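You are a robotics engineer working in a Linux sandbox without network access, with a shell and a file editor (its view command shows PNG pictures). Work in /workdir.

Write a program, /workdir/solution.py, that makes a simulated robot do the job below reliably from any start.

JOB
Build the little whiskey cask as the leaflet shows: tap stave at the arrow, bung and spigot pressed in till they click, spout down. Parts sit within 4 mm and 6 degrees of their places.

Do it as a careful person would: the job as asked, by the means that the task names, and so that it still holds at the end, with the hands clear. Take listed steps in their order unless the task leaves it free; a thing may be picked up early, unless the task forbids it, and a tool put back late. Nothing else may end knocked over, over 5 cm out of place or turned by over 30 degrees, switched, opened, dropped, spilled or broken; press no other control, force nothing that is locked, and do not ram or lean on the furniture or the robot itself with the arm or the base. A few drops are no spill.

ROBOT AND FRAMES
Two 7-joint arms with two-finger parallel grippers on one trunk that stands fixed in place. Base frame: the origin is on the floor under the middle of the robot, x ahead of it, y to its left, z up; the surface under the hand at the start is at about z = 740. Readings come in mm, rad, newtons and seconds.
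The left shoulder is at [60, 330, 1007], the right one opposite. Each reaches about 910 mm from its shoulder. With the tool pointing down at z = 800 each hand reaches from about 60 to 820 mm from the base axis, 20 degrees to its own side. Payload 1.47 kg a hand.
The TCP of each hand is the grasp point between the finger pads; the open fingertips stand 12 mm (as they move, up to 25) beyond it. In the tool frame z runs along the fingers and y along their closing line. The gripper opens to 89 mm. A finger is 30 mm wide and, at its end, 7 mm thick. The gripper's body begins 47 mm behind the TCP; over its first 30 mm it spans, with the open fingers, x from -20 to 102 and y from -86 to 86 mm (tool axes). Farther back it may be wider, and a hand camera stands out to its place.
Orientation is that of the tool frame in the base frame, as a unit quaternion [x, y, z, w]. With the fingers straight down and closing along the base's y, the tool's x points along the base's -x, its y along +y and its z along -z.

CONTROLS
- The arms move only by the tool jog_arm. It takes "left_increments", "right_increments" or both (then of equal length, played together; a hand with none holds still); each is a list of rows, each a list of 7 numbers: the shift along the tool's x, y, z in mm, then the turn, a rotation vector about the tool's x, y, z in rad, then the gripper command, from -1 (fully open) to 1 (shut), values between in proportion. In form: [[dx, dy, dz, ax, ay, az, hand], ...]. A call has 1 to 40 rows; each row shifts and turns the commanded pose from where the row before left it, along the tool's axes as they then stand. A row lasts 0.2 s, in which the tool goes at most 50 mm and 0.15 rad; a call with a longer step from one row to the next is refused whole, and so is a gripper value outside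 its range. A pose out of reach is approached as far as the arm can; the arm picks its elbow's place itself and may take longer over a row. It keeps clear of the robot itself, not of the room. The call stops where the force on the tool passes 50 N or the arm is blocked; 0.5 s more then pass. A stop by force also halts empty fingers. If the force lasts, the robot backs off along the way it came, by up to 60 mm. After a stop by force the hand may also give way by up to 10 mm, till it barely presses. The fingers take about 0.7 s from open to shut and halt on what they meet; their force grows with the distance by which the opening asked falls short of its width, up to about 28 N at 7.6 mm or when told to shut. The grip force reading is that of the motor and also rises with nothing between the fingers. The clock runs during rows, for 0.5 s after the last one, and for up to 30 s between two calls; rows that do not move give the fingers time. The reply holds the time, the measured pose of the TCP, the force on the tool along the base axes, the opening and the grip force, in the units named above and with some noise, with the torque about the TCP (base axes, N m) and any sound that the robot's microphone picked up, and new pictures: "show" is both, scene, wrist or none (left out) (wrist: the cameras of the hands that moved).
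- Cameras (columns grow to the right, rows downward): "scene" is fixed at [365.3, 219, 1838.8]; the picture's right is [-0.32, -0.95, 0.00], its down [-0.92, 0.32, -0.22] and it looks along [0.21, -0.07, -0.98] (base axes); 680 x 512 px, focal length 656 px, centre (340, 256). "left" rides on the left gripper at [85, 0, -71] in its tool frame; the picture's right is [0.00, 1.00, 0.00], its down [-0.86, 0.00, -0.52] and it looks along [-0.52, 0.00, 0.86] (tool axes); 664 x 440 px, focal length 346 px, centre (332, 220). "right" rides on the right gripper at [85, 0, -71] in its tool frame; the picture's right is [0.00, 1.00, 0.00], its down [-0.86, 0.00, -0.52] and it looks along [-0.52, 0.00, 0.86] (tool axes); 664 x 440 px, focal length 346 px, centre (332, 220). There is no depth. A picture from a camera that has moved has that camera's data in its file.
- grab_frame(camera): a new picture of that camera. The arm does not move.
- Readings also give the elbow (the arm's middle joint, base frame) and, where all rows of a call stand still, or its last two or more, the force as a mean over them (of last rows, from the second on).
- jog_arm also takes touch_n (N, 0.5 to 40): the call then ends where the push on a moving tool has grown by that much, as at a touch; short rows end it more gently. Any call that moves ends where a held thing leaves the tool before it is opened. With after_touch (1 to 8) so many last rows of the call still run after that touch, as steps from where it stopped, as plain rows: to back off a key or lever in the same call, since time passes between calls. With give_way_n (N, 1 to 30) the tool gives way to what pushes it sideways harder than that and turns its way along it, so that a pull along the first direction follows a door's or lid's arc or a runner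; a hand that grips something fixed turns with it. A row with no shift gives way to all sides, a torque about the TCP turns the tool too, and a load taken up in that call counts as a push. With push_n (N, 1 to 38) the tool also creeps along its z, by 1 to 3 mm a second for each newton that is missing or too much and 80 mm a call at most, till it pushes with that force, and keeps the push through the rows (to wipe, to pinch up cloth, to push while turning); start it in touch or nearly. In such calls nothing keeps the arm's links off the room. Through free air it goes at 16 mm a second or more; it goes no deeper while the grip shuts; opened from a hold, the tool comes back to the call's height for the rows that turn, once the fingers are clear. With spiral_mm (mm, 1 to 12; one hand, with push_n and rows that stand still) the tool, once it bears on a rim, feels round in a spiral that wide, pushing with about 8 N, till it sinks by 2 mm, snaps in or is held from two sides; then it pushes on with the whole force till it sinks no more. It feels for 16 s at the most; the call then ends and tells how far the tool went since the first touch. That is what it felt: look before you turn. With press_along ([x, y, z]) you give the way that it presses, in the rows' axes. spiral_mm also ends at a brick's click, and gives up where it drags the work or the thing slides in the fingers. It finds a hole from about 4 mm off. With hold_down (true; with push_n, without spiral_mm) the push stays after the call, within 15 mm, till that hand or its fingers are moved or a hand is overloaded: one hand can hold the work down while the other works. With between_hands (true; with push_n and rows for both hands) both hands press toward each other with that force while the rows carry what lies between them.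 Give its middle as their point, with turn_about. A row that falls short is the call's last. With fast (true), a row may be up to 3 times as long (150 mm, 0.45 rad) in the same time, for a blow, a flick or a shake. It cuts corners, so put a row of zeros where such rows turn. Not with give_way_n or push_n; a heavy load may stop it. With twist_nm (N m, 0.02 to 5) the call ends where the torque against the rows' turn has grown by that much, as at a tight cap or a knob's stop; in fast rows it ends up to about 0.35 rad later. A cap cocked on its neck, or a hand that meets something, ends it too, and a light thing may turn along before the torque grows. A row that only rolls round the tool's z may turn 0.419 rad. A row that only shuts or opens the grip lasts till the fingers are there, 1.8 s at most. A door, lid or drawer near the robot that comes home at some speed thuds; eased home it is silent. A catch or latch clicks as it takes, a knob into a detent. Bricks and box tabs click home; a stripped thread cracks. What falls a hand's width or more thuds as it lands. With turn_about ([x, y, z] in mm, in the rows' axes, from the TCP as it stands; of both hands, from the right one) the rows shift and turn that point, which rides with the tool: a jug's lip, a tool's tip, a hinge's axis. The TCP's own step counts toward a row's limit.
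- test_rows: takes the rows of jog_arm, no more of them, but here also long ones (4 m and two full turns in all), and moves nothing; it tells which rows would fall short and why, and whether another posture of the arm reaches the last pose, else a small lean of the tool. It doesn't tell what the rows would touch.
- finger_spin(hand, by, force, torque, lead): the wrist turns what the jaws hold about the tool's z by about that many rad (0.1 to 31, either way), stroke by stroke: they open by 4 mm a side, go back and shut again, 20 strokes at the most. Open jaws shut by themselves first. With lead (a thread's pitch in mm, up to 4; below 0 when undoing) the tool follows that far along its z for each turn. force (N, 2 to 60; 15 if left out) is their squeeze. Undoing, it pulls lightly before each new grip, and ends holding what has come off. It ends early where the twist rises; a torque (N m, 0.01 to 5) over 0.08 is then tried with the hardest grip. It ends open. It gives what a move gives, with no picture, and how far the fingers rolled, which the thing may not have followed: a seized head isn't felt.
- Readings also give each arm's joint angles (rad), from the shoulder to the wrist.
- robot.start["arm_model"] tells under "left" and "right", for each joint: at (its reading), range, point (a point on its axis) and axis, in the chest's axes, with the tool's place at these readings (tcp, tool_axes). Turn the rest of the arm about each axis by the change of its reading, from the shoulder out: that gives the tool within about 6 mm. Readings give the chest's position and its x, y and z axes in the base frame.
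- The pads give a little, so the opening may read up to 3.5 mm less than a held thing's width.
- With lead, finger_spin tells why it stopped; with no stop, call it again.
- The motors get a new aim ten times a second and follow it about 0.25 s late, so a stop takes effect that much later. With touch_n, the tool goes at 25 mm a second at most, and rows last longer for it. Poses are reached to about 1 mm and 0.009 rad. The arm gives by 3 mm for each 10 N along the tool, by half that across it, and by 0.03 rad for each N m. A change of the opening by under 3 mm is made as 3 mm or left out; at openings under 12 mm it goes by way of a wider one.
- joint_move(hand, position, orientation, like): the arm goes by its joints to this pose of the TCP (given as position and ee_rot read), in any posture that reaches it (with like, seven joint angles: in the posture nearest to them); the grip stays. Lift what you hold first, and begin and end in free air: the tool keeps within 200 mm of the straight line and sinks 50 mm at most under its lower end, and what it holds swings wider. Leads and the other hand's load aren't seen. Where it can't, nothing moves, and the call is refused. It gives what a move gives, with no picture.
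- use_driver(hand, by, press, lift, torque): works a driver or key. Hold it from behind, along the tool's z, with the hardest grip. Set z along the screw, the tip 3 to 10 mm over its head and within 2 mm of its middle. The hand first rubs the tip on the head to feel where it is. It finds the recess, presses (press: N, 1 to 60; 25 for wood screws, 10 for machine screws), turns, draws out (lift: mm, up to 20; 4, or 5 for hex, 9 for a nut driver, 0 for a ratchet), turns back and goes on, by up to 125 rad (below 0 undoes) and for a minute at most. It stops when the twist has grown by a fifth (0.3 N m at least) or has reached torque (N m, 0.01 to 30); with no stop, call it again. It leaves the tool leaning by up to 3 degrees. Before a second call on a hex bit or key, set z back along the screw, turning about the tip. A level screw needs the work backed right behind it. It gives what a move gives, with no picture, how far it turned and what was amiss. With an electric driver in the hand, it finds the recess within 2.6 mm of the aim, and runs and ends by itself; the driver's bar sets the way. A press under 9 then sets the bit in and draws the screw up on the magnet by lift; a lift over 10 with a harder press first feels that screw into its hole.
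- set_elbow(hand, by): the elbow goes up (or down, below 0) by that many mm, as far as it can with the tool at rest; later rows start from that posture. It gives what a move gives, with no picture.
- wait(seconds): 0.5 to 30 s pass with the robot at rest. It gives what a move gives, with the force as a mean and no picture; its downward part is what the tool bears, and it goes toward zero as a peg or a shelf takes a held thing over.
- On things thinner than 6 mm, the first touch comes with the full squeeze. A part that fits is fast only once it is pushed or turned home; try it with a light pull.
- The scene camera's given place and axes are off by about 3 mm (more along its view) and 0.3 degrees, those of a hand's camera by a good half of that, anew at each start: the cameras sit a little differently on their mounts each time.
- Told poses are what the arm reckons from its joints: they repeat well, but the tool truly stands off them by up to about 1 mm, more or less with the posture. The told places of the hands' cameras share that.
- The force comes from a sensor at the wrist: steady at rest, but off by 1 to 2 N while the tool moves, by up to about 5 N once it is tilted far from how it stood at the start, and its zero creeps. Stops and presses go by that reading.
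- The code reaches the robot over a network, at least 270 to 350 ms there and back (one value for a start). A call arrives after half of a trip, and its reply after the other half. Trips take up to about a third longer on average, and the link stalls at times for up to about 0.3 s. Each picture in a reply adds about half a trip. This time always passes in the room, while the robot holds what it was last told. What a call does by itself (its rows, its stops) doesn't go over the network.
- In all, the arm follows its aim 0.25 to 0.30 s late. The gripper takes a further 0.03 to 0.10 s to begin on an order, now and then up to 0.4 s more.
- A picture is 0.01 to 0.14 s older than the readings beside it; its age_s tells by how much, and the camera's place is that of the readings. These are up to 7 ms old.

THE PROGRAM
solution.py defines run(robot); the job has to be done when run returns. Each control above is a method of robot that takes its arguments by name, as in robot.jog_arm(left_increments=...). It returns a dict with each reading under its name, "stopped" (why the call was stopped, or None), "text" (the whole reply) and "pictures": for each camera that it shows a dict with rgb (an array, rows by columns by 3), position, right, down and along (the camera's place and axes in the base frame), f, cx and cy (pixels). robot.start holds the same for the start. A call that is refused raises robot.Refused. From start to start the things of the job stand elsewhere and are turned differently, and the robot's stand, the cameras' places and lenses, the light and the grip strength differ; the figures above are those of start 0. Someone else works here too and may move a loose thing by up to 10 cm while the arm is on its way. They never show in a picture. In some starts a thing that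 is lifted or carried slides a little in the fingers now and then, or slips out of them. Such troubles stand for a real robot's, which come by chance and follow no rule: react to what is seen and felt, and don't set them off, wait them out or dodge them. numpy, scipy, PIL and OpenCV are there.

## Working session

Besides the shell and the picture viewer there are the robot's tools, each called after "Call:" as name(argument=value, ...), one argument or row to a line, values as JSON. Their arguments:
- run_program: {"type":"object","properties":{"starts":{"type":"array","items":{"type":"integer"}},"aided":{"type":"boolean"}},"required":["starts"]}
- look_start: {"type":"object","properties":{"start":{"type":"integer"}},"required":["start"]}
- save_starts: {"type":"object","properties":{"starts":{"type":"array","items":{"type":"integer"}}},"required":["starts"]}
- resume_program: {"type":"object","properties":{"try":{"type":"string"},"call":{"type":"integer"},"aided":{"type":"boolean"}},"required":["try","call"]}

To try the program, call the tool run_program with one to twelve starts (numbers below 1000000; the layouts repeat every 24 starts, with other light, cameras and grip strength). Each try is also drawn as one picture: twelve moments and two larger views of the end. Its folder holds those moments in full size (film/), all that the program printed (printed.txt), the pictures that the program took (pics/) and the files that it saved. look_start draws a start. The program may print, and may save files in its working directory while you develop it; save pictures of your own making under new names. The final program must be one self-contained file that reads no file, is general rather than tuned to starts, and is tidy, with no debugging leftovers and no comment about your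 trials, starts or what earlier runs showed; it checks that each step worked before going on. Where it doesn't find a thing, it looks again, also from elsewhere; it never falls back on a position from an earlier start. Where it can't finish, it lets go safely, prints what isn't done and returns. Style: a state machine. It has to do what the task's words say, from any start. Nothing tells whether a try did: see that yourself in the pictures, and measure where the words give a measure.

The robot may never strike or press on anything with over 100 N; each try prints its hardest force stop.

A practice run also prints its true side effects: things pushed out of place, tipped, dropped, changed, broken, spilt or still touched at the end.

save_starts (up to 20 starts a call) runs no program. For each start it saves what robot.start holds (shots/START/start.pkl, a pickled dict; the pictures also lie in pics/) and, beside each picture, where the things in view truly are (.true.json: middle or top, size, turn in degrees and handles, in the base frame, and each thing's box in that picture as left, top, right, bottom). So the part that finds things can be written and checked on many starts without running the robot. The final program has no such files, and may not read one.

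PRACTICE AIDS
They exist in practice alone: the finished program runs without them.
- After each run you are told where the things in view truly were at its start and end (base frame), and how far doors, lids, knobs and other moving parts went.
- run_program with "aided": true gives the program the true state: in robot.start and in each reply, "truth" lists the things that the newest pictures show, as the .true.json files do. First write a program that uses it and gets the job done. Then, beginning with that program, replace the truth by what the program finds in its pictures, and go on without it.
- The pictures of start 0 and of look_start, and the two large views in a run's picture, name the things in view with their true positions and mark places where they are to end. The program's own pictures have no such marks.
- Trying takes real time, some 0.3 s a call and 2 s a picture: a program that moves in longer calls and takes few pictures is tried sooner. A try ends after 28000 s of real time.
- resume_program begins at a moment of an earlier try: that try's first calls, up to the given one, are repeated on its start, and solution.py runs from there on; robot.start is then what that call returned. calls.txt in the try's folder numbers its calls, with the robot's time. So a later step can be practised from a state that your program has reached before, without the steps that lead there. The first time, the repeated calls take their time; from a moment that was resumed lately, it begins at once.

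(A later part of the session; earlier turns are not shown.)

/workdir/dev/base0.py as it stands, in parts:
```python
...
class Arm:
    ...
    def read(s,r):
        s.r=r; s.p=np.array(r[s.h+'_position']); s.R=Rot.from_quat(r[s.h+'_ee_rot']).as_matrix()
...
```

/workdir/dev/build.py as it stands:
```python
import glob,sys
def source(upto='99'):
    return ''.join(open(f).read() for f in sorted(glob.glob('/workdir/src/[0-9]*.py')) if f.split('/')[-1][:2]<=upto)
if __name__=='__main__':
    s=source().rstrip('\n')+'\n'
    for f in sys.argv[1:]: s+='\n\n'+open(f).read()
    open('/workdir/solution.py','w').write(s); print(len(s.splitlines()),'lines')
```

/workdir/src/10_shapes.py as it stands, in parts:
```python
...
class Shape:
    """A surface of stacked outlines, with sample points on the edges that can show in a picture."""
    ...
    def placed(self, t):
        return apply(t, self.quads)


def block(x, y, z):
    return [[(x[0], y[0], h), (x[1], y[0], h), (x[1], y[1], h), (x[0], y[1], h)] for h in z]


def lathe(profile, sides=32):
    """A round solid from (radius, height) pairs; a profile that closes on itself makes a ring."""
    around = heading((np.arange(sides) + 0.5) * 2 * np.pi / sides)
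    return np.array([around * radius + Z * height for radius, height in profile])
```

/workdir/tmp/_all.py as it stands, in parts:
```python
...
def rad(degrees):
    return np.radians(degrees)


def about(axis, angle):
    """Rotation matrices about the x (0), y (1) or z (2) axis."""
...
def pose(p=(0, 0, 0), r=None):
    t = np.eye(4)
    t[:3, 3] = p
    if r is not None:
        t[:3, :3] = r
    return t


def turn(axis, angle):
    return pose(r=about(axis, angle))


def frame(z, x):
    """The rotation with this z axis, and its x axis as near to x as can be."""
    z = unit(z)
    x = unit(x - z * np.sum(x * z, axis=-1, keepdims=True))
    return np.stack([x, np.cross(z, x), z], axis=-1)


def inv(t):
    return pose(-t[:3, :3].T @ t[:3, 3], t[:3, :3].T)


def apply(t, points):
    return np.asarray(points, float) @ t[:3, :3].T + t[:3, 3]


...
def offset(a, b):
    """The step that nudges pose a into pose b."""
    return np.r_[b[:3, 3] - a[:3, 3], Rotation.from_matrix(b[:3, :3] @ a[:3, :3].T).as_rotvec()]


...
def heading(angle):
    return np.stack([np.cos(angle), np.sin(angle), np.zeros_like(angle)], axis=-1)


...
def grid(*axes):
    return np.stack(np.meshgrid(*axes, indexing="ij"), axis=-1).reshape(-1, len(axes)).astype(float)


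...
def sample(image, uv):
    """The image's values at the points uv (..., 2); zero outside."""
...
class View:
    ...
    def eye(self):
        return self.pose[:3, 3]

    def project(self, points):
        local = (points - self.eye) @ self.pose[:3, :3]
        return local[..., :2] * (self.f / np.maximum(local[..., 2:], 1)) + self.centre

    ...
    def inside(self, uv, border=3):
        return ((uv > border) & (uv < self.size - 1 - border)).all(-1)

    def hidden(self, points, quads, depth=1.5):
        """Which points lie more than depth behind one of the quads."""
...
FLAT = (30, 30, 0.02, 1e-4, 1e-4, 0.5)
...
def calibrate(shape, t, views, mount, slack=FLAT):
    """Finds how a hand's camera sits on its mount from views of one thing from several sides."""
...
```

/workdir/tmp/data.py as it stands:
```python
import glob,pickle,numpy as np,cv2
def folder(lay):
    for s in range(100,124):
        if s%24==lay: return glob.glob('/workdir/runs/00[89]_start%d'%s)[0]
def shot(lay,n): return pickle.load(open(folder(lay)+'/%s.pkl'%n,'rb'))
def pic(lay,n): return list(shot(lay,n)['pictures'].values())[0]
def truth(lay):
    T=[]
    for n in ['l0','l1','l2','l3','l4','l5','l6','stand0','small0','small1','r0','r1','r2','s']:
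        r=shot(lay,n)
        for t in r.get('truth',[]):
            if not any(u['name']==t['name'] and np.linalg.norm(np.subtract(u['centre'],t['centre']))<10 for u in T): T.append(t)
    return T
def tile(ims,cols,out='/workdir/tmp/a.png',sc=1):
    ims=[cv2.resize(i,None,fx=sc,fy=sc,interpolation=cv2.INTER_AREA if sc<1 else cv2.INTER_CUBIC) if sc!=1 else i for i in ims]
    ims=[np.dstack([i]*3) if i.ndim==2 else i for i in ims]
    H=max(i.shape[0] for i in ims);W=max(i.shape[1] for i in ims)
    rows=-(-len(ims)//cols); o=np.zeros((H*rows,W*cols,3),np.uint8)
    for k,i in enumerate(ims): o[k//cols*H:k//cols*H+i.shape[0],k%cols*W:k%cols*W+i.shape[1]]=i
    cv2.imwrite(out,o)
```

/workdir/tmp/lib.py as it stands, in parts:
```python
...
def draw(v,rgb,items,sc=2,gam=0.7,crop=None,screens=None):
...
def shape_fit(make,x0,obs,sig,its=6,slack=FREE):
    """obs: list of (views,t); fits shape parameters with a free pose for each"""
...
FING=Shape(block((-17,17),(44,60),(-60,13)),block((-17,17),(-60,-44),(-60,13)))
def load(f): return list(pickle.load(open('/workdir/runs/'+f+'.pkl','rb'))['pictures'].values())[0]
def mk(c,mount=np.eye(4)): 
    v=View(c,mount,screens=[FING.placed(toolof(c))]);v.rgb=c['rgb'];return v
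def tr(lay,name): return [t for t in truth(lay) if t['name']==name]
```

View /workdir/tmp/a.png

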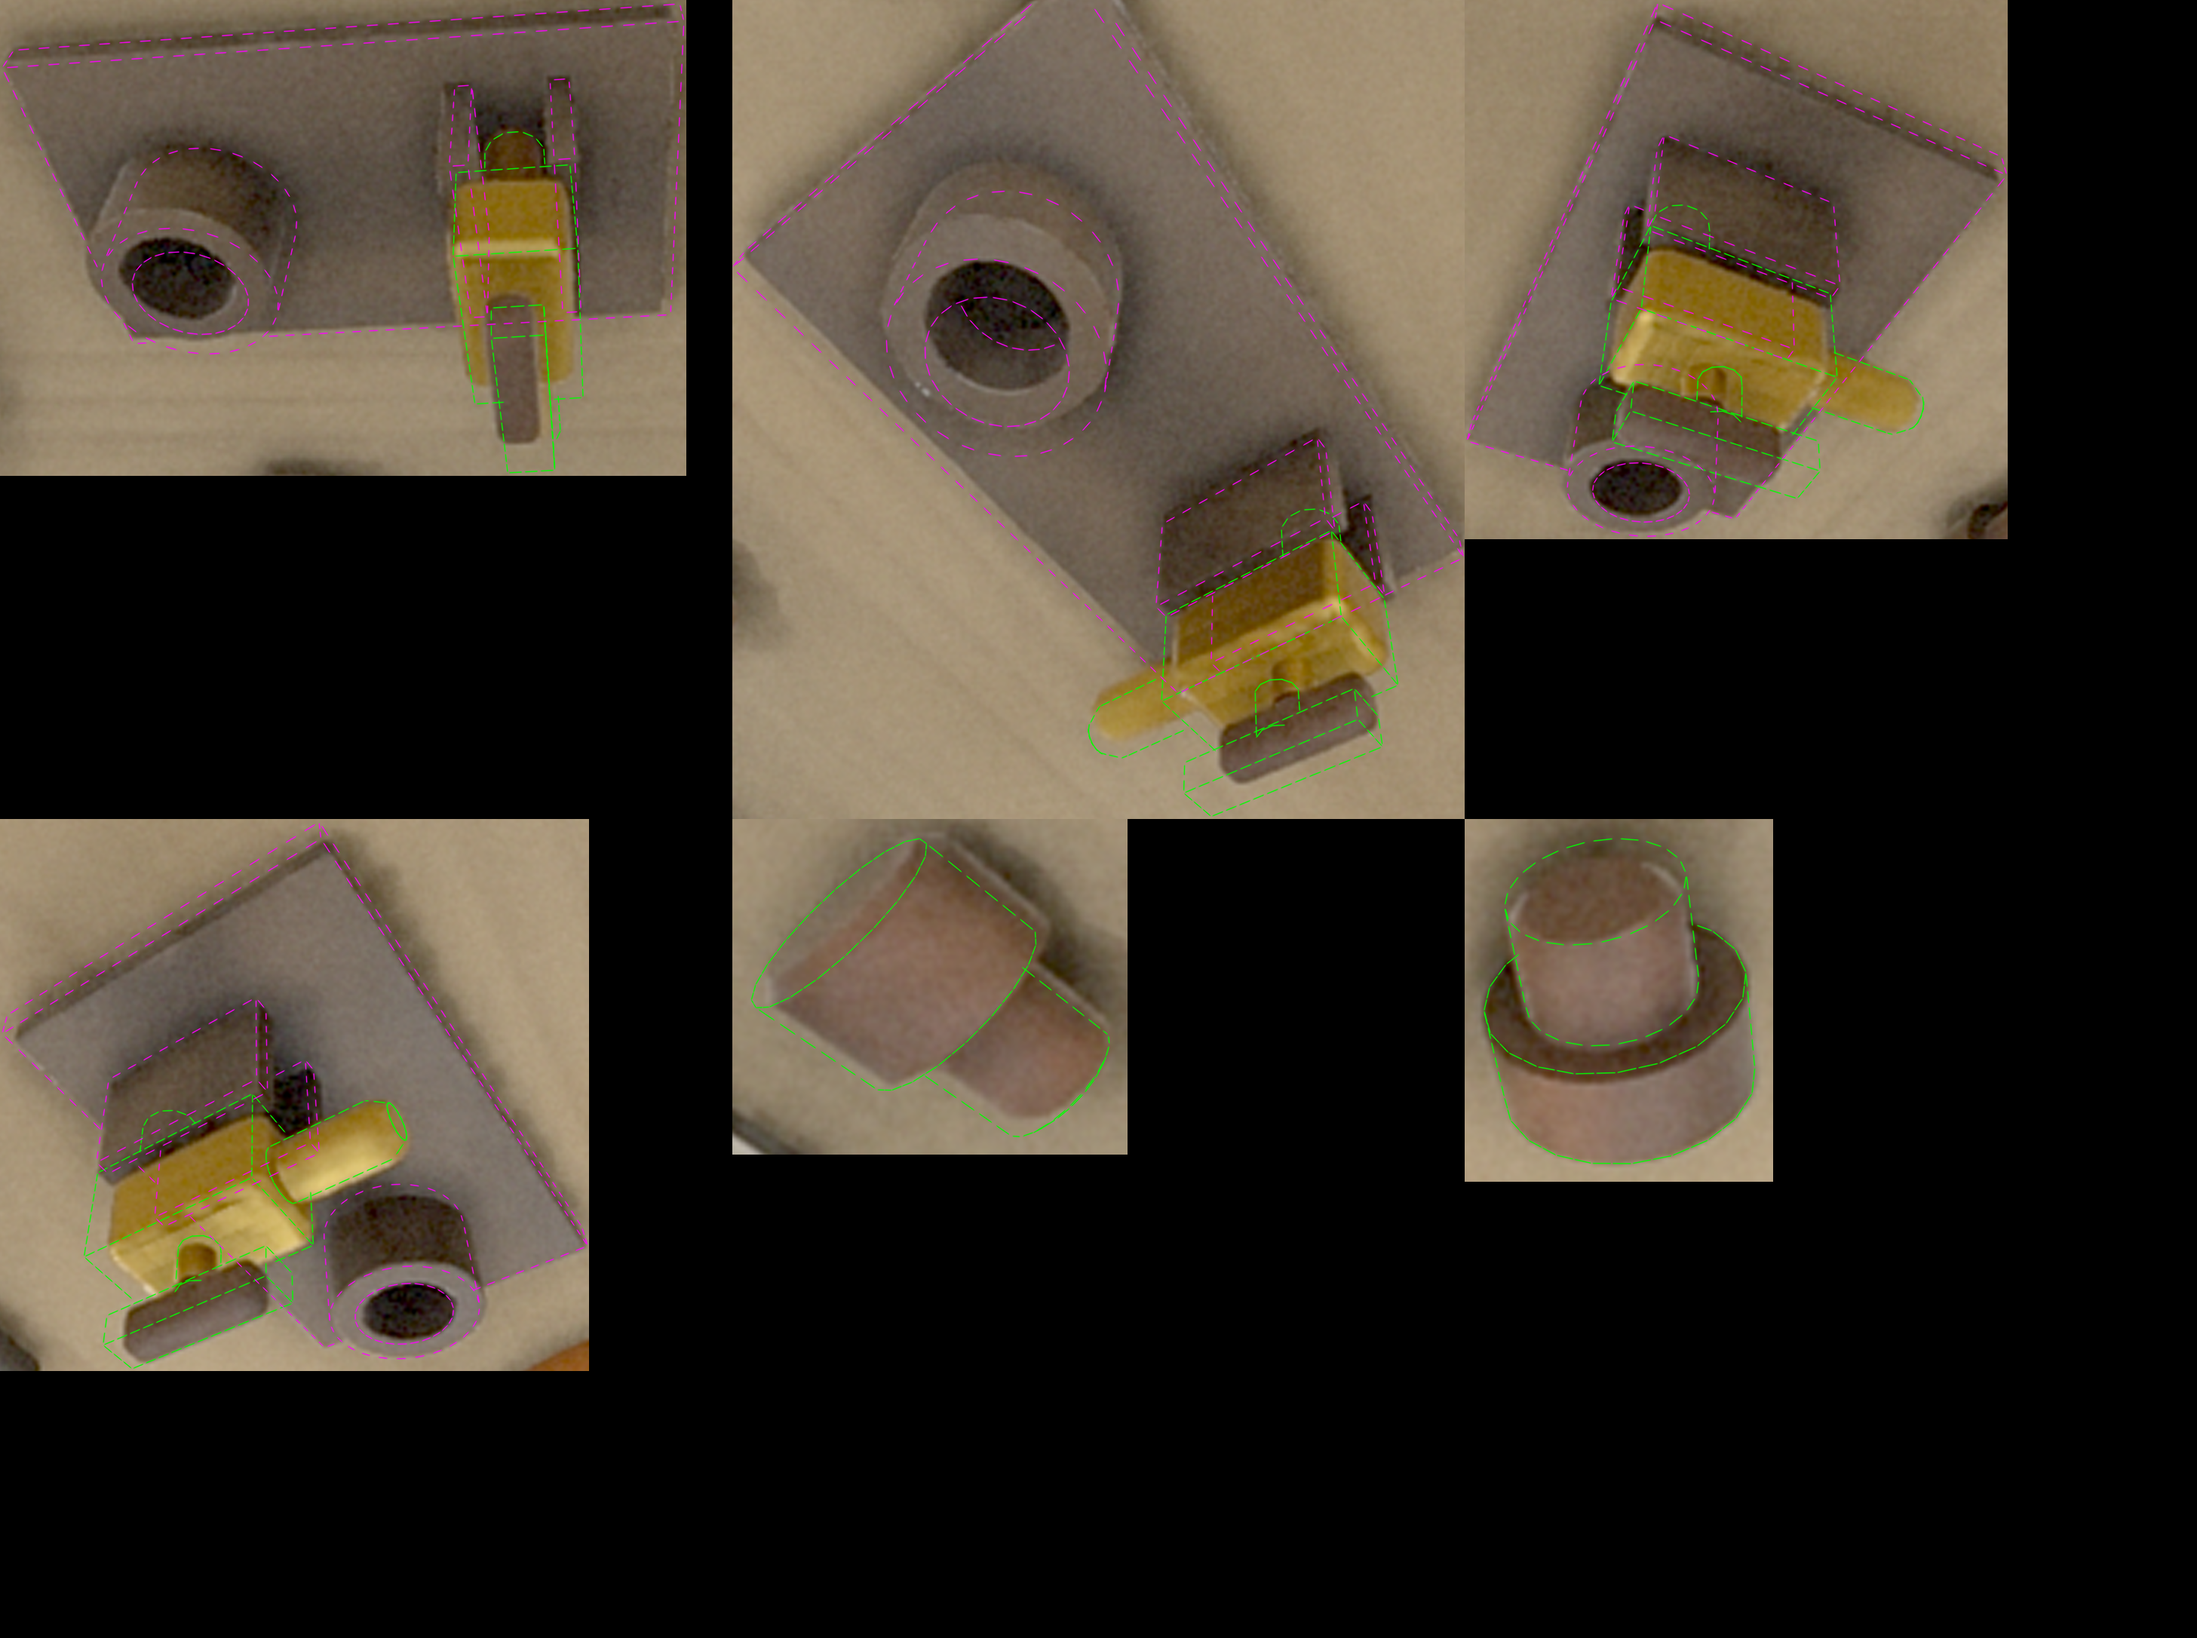

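```bash
cd /workdir; python3 - <<'EOF'
s=open('src/10_shapes.py').read()
s=s.replace('''def lathe(''','''def rounded(x, y, z, r):
    """A block with edges of radius r."""
    quarter = np.linspace(0, np.pi / 2, 4)
    around = heading((quarter + np.arange(4)[:, None] * np.pi / 2).ravel())
    core = np.repeat([(x[1] - r, y[1] - r, 0), (x[0] + r, y[1] - r, 0), (x[0] + r, y[0] + r, 0), (x[1] - r, y[0] + r, 0)], 4, 0)
    levels = [(np.sin(a), z[0] + r - r * np.cos(a)) for a in quarter[1:]]
    levels += [(np.sin(a), z[1] - r + r * np.cos(a)) for a in quarter[:0:-1]]
    return np.array([core + around * r * out + Z * height for out, height in levels])


def lathe(''')
open('src/10_shapes.py','w').write(s)
EOF
cd tmp; cat > fsp.py <<'EOF'
from lib import *
def spigot(x):
    return Shape(rounded((x[0],0),(-x[1],x[1]),(x[2],x[3]),2),
      apply(turn(1,np.pi/2),lathe([(x[4],0),(x[4],x[5]),(x[6],x[7])],16)),
      lathe([(2.5,x[3]),(2.5,x[8])],12)+X*(x[10]+x[11])/2,
      rounded((x[10],x[11]),(-x[12],x[12]),(x[8],x[9]),2),
      lathe([(4.3,x[14]),(4.3,x[2])],12)+X*x[13],spacing=2.13)
def holder(x):
    return Shape(block((-x[0],x[0]),(-x[1],x[1]),(0,x[2])),
      lathe([(x[3],x[2]),(x[3],x[4]),(x[5],x[4]),(x[5],x[2])],24)+Y*x[6],
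      block((x[7],x[8]),(x[9],x[10]),(x[2],x[13])),block((x[7],x[8]),(x[11],x[12]),(x[2],x[13])),spacing=3.13)
def bung(x):
    return Shape(lathe([(x[0],-14.5),(x[1],x[2]),(x[1],x[3]),(x[4],x[3]),(x[4],x[5])],20),spacing=2.13)
V=[mk(load('005_start0/spig_%d'%a)) for a in (0,60,-60,-120)]
th=pose([677.2,83,740],about(2,0.07));t=th@pose([6.5,25,35])
xh=[29.5,49.5,5,13.3,23,8.7,-25,-21,8,16.5,19,31,33.5,27];x=[-28,7.7,-8.5,8,4.3,15,2.7,17.8,14,20,-25,-3,3,-21,-22.3];mount=np.eye(4)
for i in range(3):
    for v in V: v.screens=np.concatenate([v.screens[:len(FING.quads)],spigot(x).placed(t)])
    th,mount=calibrate(holder(xh),th,V,mount);print(offset(np.eye(4),mount)*[1,1,1,57,57,57])
    xh,T=shape_fit(holder,xh,[(V,th)],[.2,.2,1,2,2,2,2,4,4,3,3,3,3,3],its=6,slack=FLAT);th=T[0]
    for v in V: v.screens=np.concatenate([v.screens[:len(FING.quads)],holder(xh).placed(th)])
    x,T=shape_fit(spigot,x,[(V,t)],[2,1,2,2,1,3,1,2,3,3,3,3,1,1,1],its=8,slack=(30,30,30,.01,.01,.5));t=T[0]
print(th,inv(th)@t)
sp=(spigot(x),t)
for v in V: v.screens=v.screens[:len(FING.quads)]
tb=pose([762.4,63.3,752],frame(-Y,X))
xb,T=shape_fit(bung,[7,7.7,-13,0,11.6,13.6],[(V,tb)],[2,2,2,2,1,1],its=10);tb=T[0];print(tb)
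tile([draw(v,v.rgb,[sp],sc=3.5,crop=25,gam=0.5) for v in V[:4]]+[draw(v,v.rgb,[(bung(xb),tb)],sc=4,crop=25,gam=0.5) for v in V],4)
EOF
python3 fsp.py | tail -26
```

```text
 sd [0.04 0.05 0.09 0.06 0.11 0.09 0.08 0.11 0.13 0.14 0.18 0.17 0.12 0.26] 
 score [0.68]
[-26.94   7.77  -7.63   7.34   4.38  15.7    3.2   17.42  13.95  21.47 -26.33  -4.57   3.04 -21.42 -20.11] 
 sd [0.13 0.06 0.21 0.2  0.07 0.48 0.39 0.28 0.21 0.2  0.17 0.17 0.07 0.23 0.5 ] 
 score [0.77]
[-0.86  0.28 -0.58  0.03 -0.    0.01]
[ 29.33  49.47   4.9   13.92  21.87   8.53 -27.9  -20.71   7.45  15.53  19.01  30.2   34.2   26.87] 
 sd [0.04 0.05 0.09 0.06 0.11 0.09 0.08 0.11 0.13 0.14 0.18 0.17 0.12 0.26] 
 score [0.68]
[-26.92   7.75  -7.61   7.39   4.39  15.69   3.28  17.37  13.98  21.5  -26.3   -4.54   3.04 -21.44 -19.9 ] 
 sd [0.13 0.06 0.21 0.2  0.08 0.49 0.38 0.28 0.21 0.2  0.17 0.17 0.07 0.23 0.5 ] 
 score [0.77]
[[  1.    -0.06  -0.   676.49]
 [  0.06   1.    -0.    81.64]
 [  0.     0.     1.   740.02]
 [  0.     0.     0.     1.  ]] [[ 1.   -0.    0.    6.24]
 [ 0.    1.    0.   24.85]
 [-0.   -0.    1.   34.97]
 [ 0.    0.    0.    1.  ]]
[  5.85   7.58 -10.35  -0.69  11.66  12.55] 
 sd [0.15 0.09 0.65 0.17 0.06 0.19] 
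 score [0.75]
[[  0.99  -0.13   0.01 761.81]
 [  0.01   0.    -1.    62.26]
 [  0.13   0.99   0.   752.34]
 [  0.     0.     0.     1.  ]]
```

View /workdir/tmp/a.png

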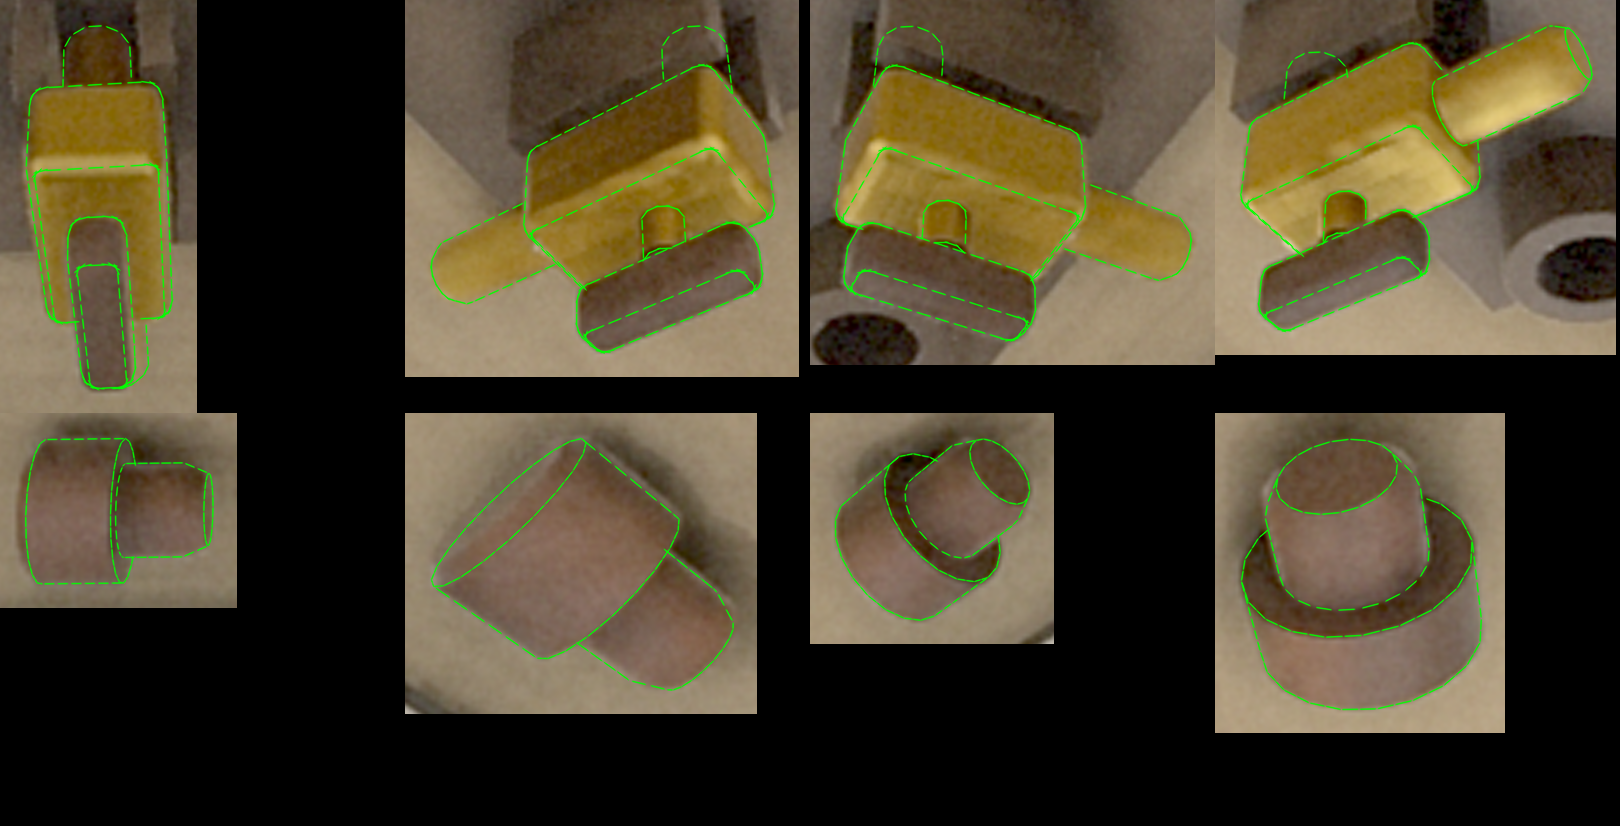

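```bash
cd /workdir; python3 - <<'EOF'
s=open('src/10_shapes.py').read()
s=s.replace('''    levels = [(np.sin(a), z[0] + r - r * np.cos(a)) for a in quarter[1:]]
    levels += [(np.sin(a), z[1] - r + r * np.cos(a)) for a in quarter[:0:-1]]
''','''    slopes = np.maximum(quarter, 0.15)
    levels = [(np.sin(a), z[0] + r - r * np.cos(a)) for a in slopes]
    levels += [(np.sin(a), z[1] - r + r * np.cos(a)) for a in slopes[::-1]]
''')
open('src/10_shapes.py','w').write(s)
EOF
cd tmp; cat > frk.py <<'EOF'
from lib import *
def socket(cx,cy,a,b,w,z0,z1):
    o=np.array(block((cx-a,cx+a),(cy-b,cy+b),(z0,z1)));i=np.array(block((cx-a+w,cx+a-w),(cy-b+w,cy+b-w),(z1,z0)))
    return np.r_[o,i]
def rack(x):
    return Shape(block((-x[0],x[0]),(-x[1],x[1]),(0,x[2])),*[socket(x[3]+r*x[4],x[5]+c*x[6],x[7],x[8],x[9],x[2],x[10]) for r in(-1,0,1) for c in(-1,0,1) if (r,c)!=(1,-1)],spacing=6.13)
obs=[]
for lay in (2,3,4,6,8,9,13,14):
    r=tr(lay,'stave holder')[0];t=pose(np.r_[r['centre'][:2],740],about(2,rad(r['yaw']+90)))
    obs.append(([mk(pic(lay,n)) for n in ('l0','l1','l4','l5','l6')],t));print(lay,r['size'],apply(inv(t),tr(lay,'tap stave')[0]['centre']))
x,T=shape_fit(rack,[100,106,6,0,81,0,72,12,26,3,21],obs,[.5,.5,1,3,2,3,2,2,2,1,1],slack=FLAT)
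ims=[draw(obs[i][0][4],obs[i][0][4].rgb,[(rack(x),T[i])],sc=1.5,crop=5,gam=0.5) for i in (0,1,2)]
for name in ('iron hoop','copper hoop','brass hoop','cask head'):
    obs=[]
    for lay in (1,2,3,4,6,8,9,13,14):
        r=tr(lay,name)[0];V=[mk(pic(lay,n)) for n in ('r0','r1','r2')]
        if lay==1: V+=[mk(load('006_start1/'+n)) for n in ('iront','irono','brasst','brasso','coppero','heado')]
        obs.append((V,pose(np.r_[r['centre'][:2],740])))
    if 'hoop' in name:
        R=r['size'][0]/2;f=lambda x:Shape(lathe([(x[0],0),(x[0],x[2]),(x[1],x[2]),(x[1],0),(x[0],0)],48),spacing=6.13);x0=[R,R-3,13];sg=[1,1,1]
    else:
        f=lambda x:Shape(lathe([(x[0],x[1]),(x[0],x[2]),(x[3],x[2]),(x[3],x[4]),(x[5],x[4]),(x[5],x[2])],40),spacing=4.13);x0=[52.5,6,13,16,29,8.5];sg=[1,3,3,2,1,2]
    x,T=shape_fit(f,x0,obs,sg,slack=(30,30,.02,1e-4,1e-4,1e-4))
    if name=='cask head': ims+=[draw(obs[0][0][-1],obs[0][0][-1].rgb,[(f(x),T[0])],sc=2.2,crop=15,gam=0.5),draw(obs[1][0][1],obs[1][0][1].rgb,[(f(x),T[1])],sc=3,crop=15,gam=0.5)]
    if name=='iron hoop': ims+=[draw(obs[0][0][4],obs[0][0][4].rgb,[(f(x),T[0])],sc=2,crop=15,gam=0.5)]
tile(ims,3)
EOF
python3 frk.py
```

```text
2 [212.0, 200.0, 21.0] [-84.  72.  68.]
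3 [212.0, 200.0, 21.0] [-84.  72.  68.]
4 [212.0, 200.0, 21.0] [-83.45  71.88  68.  ]
6 [212.0, 200.0, 21.0] [-84.18  72.05  68.  ]
8 [212.0, 200.0, 21.0] [-84.  72.  68.]
9 [212.0, 200.0, 21.0] [-84.  72.  68.]
13 [212.0, 200.0, 21.0] [-84.  72.  68.]
14 [212.0, 200.0, 21.0] [-84.  72.  68.]
[ 99.86 105.87   5.73   0.5   80.32  -0.03  72.02  10.99  25.84   3.75  21.16] 
 sd [0.03 0.03 0.05 0.03 0.02 0.04 0.03 0.02 0.02 0.03 0.05] 
 score [0.53 0.58 0.57 0.64 0.57 0.54 0.58 0.47]Traceback (most recent call last):
  File "/workdir/tmp/frk.py", line 23, in <module>
    x,T=shape_fit(f,x0,obs,sg,slack=(30,30,.02,1e-4,1e-4,1e-4))
        ~~~~~~~~~^^^^^^^^^^^^^^^^^^^^^^^^^^^^^^^^^^^^^^^^^^^^^^
  File "/workdir/tmp/lib.py", line 28, in shape_fit
    T[i],s,_=fit(S,T[i],views,slack=slack,reaches=(4,3,2,1.5) if it==0 else (1.5,1));sc.append(s);A=[];B=[];W=[]
             ~~~^^^^^^^^^^^^^^^^^^^^^^^^^^^^^^^^^^^^^^^^^^^^^^^^^^^^^^^^^^^^^^^^^^^^
  File "/workdir/tmp/_all.py", line 315, in fit
    shown, shown_at = [v.shown_edges(shape, t, screens) for v in views], t
                       ~~~~~~~~~~~~~^^^^^^^^^^^^^^^^^^^
  File "/workdir/tmp/_all.py", line 264, in shown_edges
    k = k[~self.hidden(apply(t, shape.points[k]), np.concatenate(quads))]
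           ~~~~~~~~~~~^^^^^^^^^^^^^^^^^^^^^^^^^^^^^^^^^^^^^^^^^^^^^^^^^^
  File "/workdir/tmp/_all.py", line 245, in hidden
    within = (rays @ sides.T <= 1e-3).reshape(len(rays), -1, 4).all(2)
             ~~~~~~~~~~~~~~~~~~~~~~~~~~~~~~~~^^^^^^^^^^^^^^^^^^
ValueError: cannot reshape array of size 0 into shape (0,newaxis,4)
```

```bash
cd /workdir; sed -i 's/\.reshape(len(rays), -1, 4)\.all(2)/.reshape(len(rays), len(normal), 4).all(2)/' src/20_view.py; cd tmp; python3 frk.py | tail -13
```

```text
 score [0.53 0.58 0.57 0.64 0.57 0.54 0.58 0.47]
[60.62 58.07 12.14] 
 sd [0.03 0.03 0.09] 
 score [0.6  0.62 0.73 0.68 0.66 0.72 0.8  0.56 0.58]
[57.7  55.15 12.51] 
 sd [0.04 0.03 0.09] 
 score [0.6  0.69 0.8  0.82 0.74 0.73 0.85 0.66 0.65]
[55.2  52.97 12.44] 
 sd [0.04 0.04 0.1 ] 
 score [0.69 0.72 0.77 0.65 0.77 0.73 0.8  0.67 0.57]
[52.42  7.92 13.94 15.91 27.78  7.94] 
 sd [0.03 0.13 0.1  0.05 0.12 0.08] 
 score [0.53 0.69 0.73 0.74 0.78 0.7  0.8  0.56 0.7 ]
```

View /workdir/tmp/a.png

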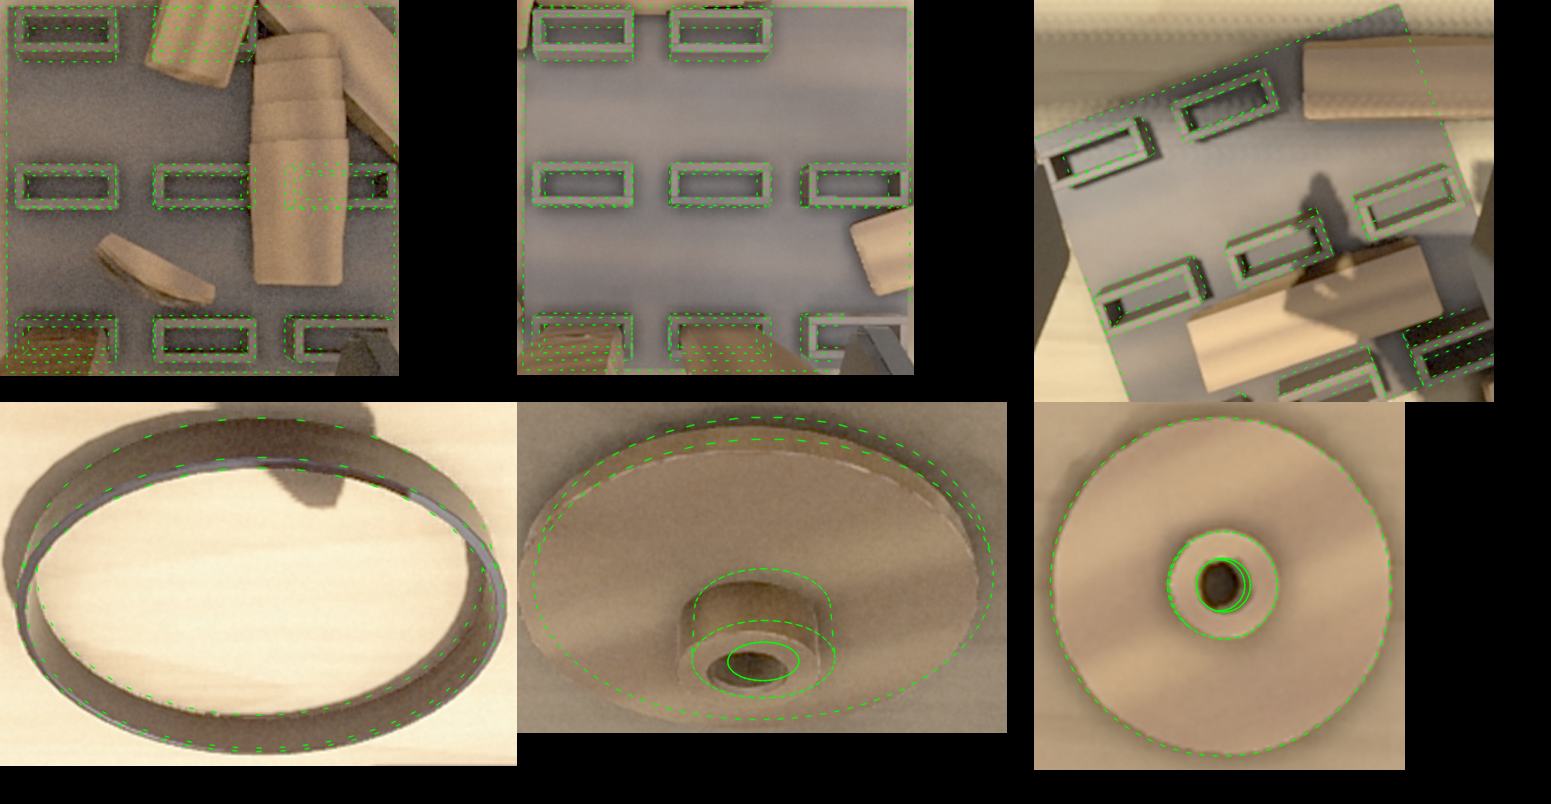

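```bash
cd /workdir; cat >> src/10_shapes.py <<'EOF'
def stave_rings():
    """A stave about its middle: x across it, y out of the cask, z from its foot to its top."""
    profile = [(0, 11.7), (17.4, 12.1), (50.4, 17), (69.3, 17.2), (69.3, 14.8), (89.8, 14.2), (89.8, 11.9),
               (111, 11.2), (111, 9.4), (125, 8.4)]
    arc = heading(np.pi / 2 + np.linspace(-1, 1, 5) * np.pi / 8)
    inner = [(-17.4, APOTHEM, 0), (17.4, APOTHEM, 0)]
    return np.array([np.r_[inner, arc * (APOTHEM + thick)] + (0, -APOTHEM - 8.5, z - 62.5) for z, thick in profile])


def socket(x, y):
    return np.array(block((x - 11, x + 11), (y - 26, y + 26), (6, 21)) + block((x - 7.3, x + 7.3), (y - 22.3, y + 22.3), (21, 6)))


def hoop_rings(radius, sides=40):
    return lathe([(radius, 0), (radius, 12.6), (radius - 2.5, 12.6), (radius - 2.5, 0), (radius, 0)], sides)


def ring(radius, height, count):
    return heading(np.arange(count) * 2 * np.pi / count) * radius + Z * height


APOTHEM = 42.0
GROOVE_FLOOR, RIM = 24.0, 42.0
BOSS = pose((0, 11.5, -20.5), frame(Y, Z))  # the face of the tap stave's boss, z pointing out of it
STAVE = Shape(stave_rings(), spacing=4)
TAP_STAVE = Shape(stave_rings(), apply(BOSS, lathe([(11, -5), (11, 0), (5.5, 0), (4.7, -1.5)], 16)), spacing=4)

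# The stand about the middle of its ring, x toward the arrow.
STAND = Shape(block((-69, 94), (-69, 69), (0, 11)),
              lathe([(59.7, 11), (59.7, 41.4), (57.3, 41.4), (55.3, 39.4), (55.3, GROOVE_FLOOR)], 40),
              lathe([(45.9, GROOVE_FLOOR), (45.9, 41.6)], 8))
SOCKETS = [(x, y) for x in (-80, 0, 80) for y in (-72, 0, 72) if (x, y) != (80, -72)]
RACK = Shape(block((-100, 100), (-106, 106), (0, 6)), *(socket(x, y) for x, y in SOCKETS), spacing=7)
HOLDER = Shape(block((-29.5, 29.5), (-49.5, 49.5), (0, 5)), lathe([(13.9, 5), (13.9, 22), (8.5, 22), (8.5, 5)], 20) - 28 * Y,
               block((-21, 7.5), (15.5, 19.3), (5, 27)), block((-21, 7.5), (30.4, 34.2), (5, 27)), spacing=4)
HEAD = Shape(lathe([(38, 0), (38, 8), (52.4, 8), (52.4, 14), (15.9, 14), (15.9, 28.3), (8.6, 28.3), (7.8, 26.5), (7.8, 14)]),
             spacing=4)
# The bung about its shoulder, cap up; the spigot about the root of its shank, which points along x.
BUNG = Shape(lathe([(5.9, -14), (7.6, -10), (7.6, 0), (11.7, 0), (11.7, 13.2), (9, 15)], 16), spacing=2.5)
SPIGOT = Shape(rounded((-27, 0), (-7.8, 7.8), (-7.6, 7.6), 2), rounded((-26.3, -4.5), (-3, 3), (14, 21.5), 2),
               apply(turn(1, np.pi / 2), lathe([(4.4, 0), (4.4, 15.5), (3.2, 17.4)], 12)),
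               lathe([(2.5, 7.6), (2.5, 14)], 10) - 15.4 * X, lathe([(4.3, -23), (4.3, -7.6)], 10) - 21.4 * X, spacing=2.5)
EOF
cd tmp; cat > col.py <<'EOF'
from lib import *
S={}
def add(n,V,P):
    for v in V:
        uv=v.project(P);ok=v.inside(uv,10)&~v.hidden(P,v.screens)
        if ok.any(): S.setdefault(n,[]).append(np.stack([sample(i.astype(np.float32),uv[ok]) for i in(v.red,v.yellow,v.light,v.clipped)],1))
for lay in range(24):
    L=[mk(pic(lay,n)) for n in ('l0','l1','l2','l3','l4','l5','stand0','small0','small1')];R=[mk(pic(lay,n)) for n in ('r0','r1','r2')]
    P=lambda n,da=90:(lambda r:pose(np.r_[r['centre'][:2],740],about(2,rad(r['yaw']+da))))(tr(lay,n)[0])
    st=P('cask stand',-90)@pose([-12.5,0,0]);add('stand',[L[4],L[6]],apply(st,np.r_[ring(57,41,8),[[85,55,11],[85,-55,11]]]));add('oct',[L[4],L[6]],apply(st,ring(25,41,8)));add('label',[L[4],L[6]],apply(st,[[82,15,11],[82,-15,11]]))
    add('rack',L[:6],apply(P('stave holder'),grid([-40,40],[-60,0,60],[6])))
    add('holder',L[7:],apply(P('tap holder'),grid([-22,22],[-40,0],[5])))
    for n,r in(('iron',60.5),('copper',57.8),('brass',55.2)): add(n,R,apply(P(n+' hoop'),ring(r-1.2,6,16)))
    add('head',R,apply(P('cask head'),ring(38,14,8)))
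    add('bung',L[7:],np.array([tr(lay,'bung')[0]['centre']]))
    add('spig',L[7:],np.array([tr(lay,'brass spigot')[0]['centre']])+[[0,5,0],[0,-5,0]])
    add('stave',L[:6],np.array([t['centre'] for t in tr(lay,'oak stave')]))
    add('bench',L[:6],grid([350,380],[560,600],[740]));add('bench',L[:6],grid([720,780],[560,600],[740]))
    r=tr(lay,'leaflet')[0];print(lay,r['centre'],r['size'],r['yaw'],np.array([v.bench[0] for v in L+R]).round(2))
for n,a in S.items():
    a=np.concatenate(a);c=a[:,3]>0.5;a=a[~c];print(n,len(a),'clip%.2f'%c.mean(),*[np.percentile(a[:,k],[2,10,50,90,98]) for k in range(3)])
EOF
python3 col.py
```

```text
0 [911.0, 110.0, 873.0] [420.0, 193.0, 265.0] -90.0 [0.19 0.18 0.18 0.18 0.18 0.19 0.19 0.18 0.18 0.2  0.2  0.2 ]Traceback (most recent call last):
  File "/workdir/tmp/col.py", line 19, in <module>
    r=tr(lay,'leaflet')[0];print(lay,r['centre'],r['size'],r['yaw'],np.array([v.bench[0] for v in L+R]).round(2))
      ~~~~~~~~~~~~~~~~~^^^
IndexError: list index out of range
```

```bash
cd /workdir/tmp; sed -i "s/    r=tr(lay,'leaflet')\[0\];print.*/    print(lay,[(r['centre'],r['size'],r['yaw']) for r in truth(lay) if 'leaf' in r['name']],np.array([v.bench[0] for v in L+R]).round(2))/" col.py; python3 col.py
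```

```text
0 [([911.0, 110.0, 873.0], [420.0, 193.0, 265.0], -90.0)] [0.19 0.18 0.18 0.18 0.18 0.19 0.19 0.18 0.18 0.2  0.2  0.2 ]
1 [] [0.18 0.18 0.18 0.18 0.18 0.18 0.18 0.18 0.18 0.19 0.2  0.19]
2 [] [0.27 0.27 0.26 0.26 0.26 0.27 0.27 0.26 0.26 0.28 0.28 0.28]
3 [] [0.18 0.18 0.19 0.19 0.18 0.18 0.18 0.18 0.18 0.29 0.29 0.29]
4 [([919.0, 26.0, 873.0], [420.0, 193.0, 265.0], -90.0)] [0.2  0.2  0.19 0.19 0.19 0.2  0.19 0.19 0.19 0.2  0.2  0.2 ]
5 [] [0.26 0.26 0.26 0.26 0.26 0.26 0.26 0.25 0.25 0.22 0.22 0.22]
6 [] [0.24 0.23 0.23 0.23 0.23 0.23 0.23 0.22 0.22 0.27 0.27 0.27]
7 [] [0.23 0.23 0.23 0.23 0.23 0.23 0.23 0.23 0.23 0.2  0.2  0.2 ]
8 [] [0.25 0.25 0.25 0.25 0.25 0.25 0.25 0.24 0.24 0.2  0.2  0.2 ]
9 [] [0.21 0.21 0.21 0.21 0.21 0.21 0.21 0.2  0.21 0.23 0.23 0.23]
10 [] [0.2  0.2  0.2  0.2  0.2  0.2  0.2  0.19 0.19 0.19 0.19 0.19]
11 [([917.0, 171.0, 873.0], [420.0, 193.0, 265.0], -89.0)] [0.23 0.22 0.22 0.22 0.22 0.22 0.22 0.21 0.21 0.18 0.18 0.18]
12 [] [0.28 0.27 0.27 0.27 0.27 0.28 0.27 0.26 0.26 0.23 0.23 0.23]
13 [] [0.21 0.21 0.2  0.2  0.2  0.21 0.2  0.19 0.19 0.2  0.2  0.2 ]
14 [([916.0, 91.0, 873.0], [420.0, 193.0, 265.0], -92.0)] [0.22 0.21 0.21 0.21 0.21 0.22 0.21 0.2  0.2  0.22 0.22 0.22]
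15 [([914.0, 78.0, 873.0], [420.0, 193.0, 265.0], -90.0)] [0.21 0.2  0.2  0.2  0.2  0.2  0.2  0.2  0.2  0.2  0.2  0.2 ]
16 [] [0.22 0.23 0.23 0.23 0.23 0.23 0.22 0.23 0.23 0.24 0.25 0.25]
17 [([911.0, 60.0, 873.0], [420.0, 193.0, 265.0], -90.0)] [0.24 0.24 0.25 0.25 0.24 0.25 0.25 0.24 0.24 0.27 0.27 0.27]
18 [] [0.31 0.31 0.3  0.3  0.31 0.3  0.31 0.3  0.3  0.29 0.29 0.29]
19 [] [0.24 0.24 0.24 0.24 0.24 0.23 0.24 0.23 0.24 0.22 0.23 0.23]
20 [] [0.23 0.23 0.23 0.23 0.23 0.23 0.23 0.23 0.23 0.27 0.27 0.27]
21 [([912.0, 65.0, 873.0], [420.0, 193.0, 265.0], -91.0)] [0.3  0.29 0.29 0.29 0.29 0.29 0.29 0.28 0.28 0.28 0.28 0.28]
22 [] [0.25 0.24 0.24 0.24 0.24 0.24 0.24 0.24 0.24 0.29 0.29 0.29]
23 [] [0.19 0.19 0.19 0.19 0.19 0.19 0.19 0.19 0.18 0.21 0.22 0.21]
stand 440 clip0.00 [-0.2  -0.19 -0.17 -0.12 -0.03] [-0.37 -0.36 -0.33 -0.27 -0.14] [0.19 0.3  0.5  0.65 1.09]
oct 359 clip0.00 [0.03 0.05 0.08 0.1  0.12] [-0.06 -0.05 -0.02  0.05  0.11] [0.78 0.84 0.92 1.19 2.12]
label 65 clip0.03 [-0.01 -0.01  0.    0.04  0.05] [0.37 0.38 0.41 0.45 0.47] [1.02 1.07 1.17 1.29 2.26]
rack 753 clip0.00 [-0.08 -0.05  0.01  0.19  0.27] [-0.26 -0.25 -0.16  0.19  0.38] [0.24 0.39 0.54 0.85 1.02]
holder 192 clip0.00 [-0.06 -0.05 -0.02 -0.    0.02] [-0.24 -0.23 -0.2  -0.17 -0.15] [0.43 0.5  0.58 0.66 0.68]
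iron 813 clip0.00 [-0.13 -0.1  -0.03  0.04  0.11] [-0.3  -0.25 -0.09  0.11  0.2 ] [0.16 0.21 0.42 0.58 0.72]
copper 883 clip0.00 [0.09 0.2  0.36 0.61 0.66] [0.04 0.1  0.24 0.74 0.94] [0.28 0.34 0.55 0.79 0.94]
brass 561 clip0.00 [-0.05 -0.    0.05  0.19  0.24] [0.06 0.29 0.42 0.94 1.36] [0.4  0.51 0.86 1.33 1.78]
head 409 clip0.00 [0.04 0.05 0.08 0.11 0.13] [-0.03 -0.01  0.05  0.1   0.11] [0.75 0.82 0.96 1.18 1.33]
bung 48 clip0.00 [0.03 0.06 0.15 0.24 0.26] [-0.25 -0.23 -0.17 -0.07 -0.02] [0.23 0.36 0.51 0.6  0.69]
spig 96 clip0.00 [0.03 0.06 0.13 0.23 0.31] [-0.21 -0.15  0.63  0.95  1.22] [0.28 0.41 0.57 1.07 1.2 ]
stave 681 clip0.00 [0.1  0.11 0.14 0.22 0.3 ] [-0.04  0.02  0.1   0.28  0.45] [0.3  0.45 0.8  0.97 1.62]
bench 230 clip0.00 [-0.03 -0.02 -0.01  0.    0.02] [-0.04 -0.03 -0.01  0.    0.02] [0.93 1.   1.09 1.19 1.29]
```

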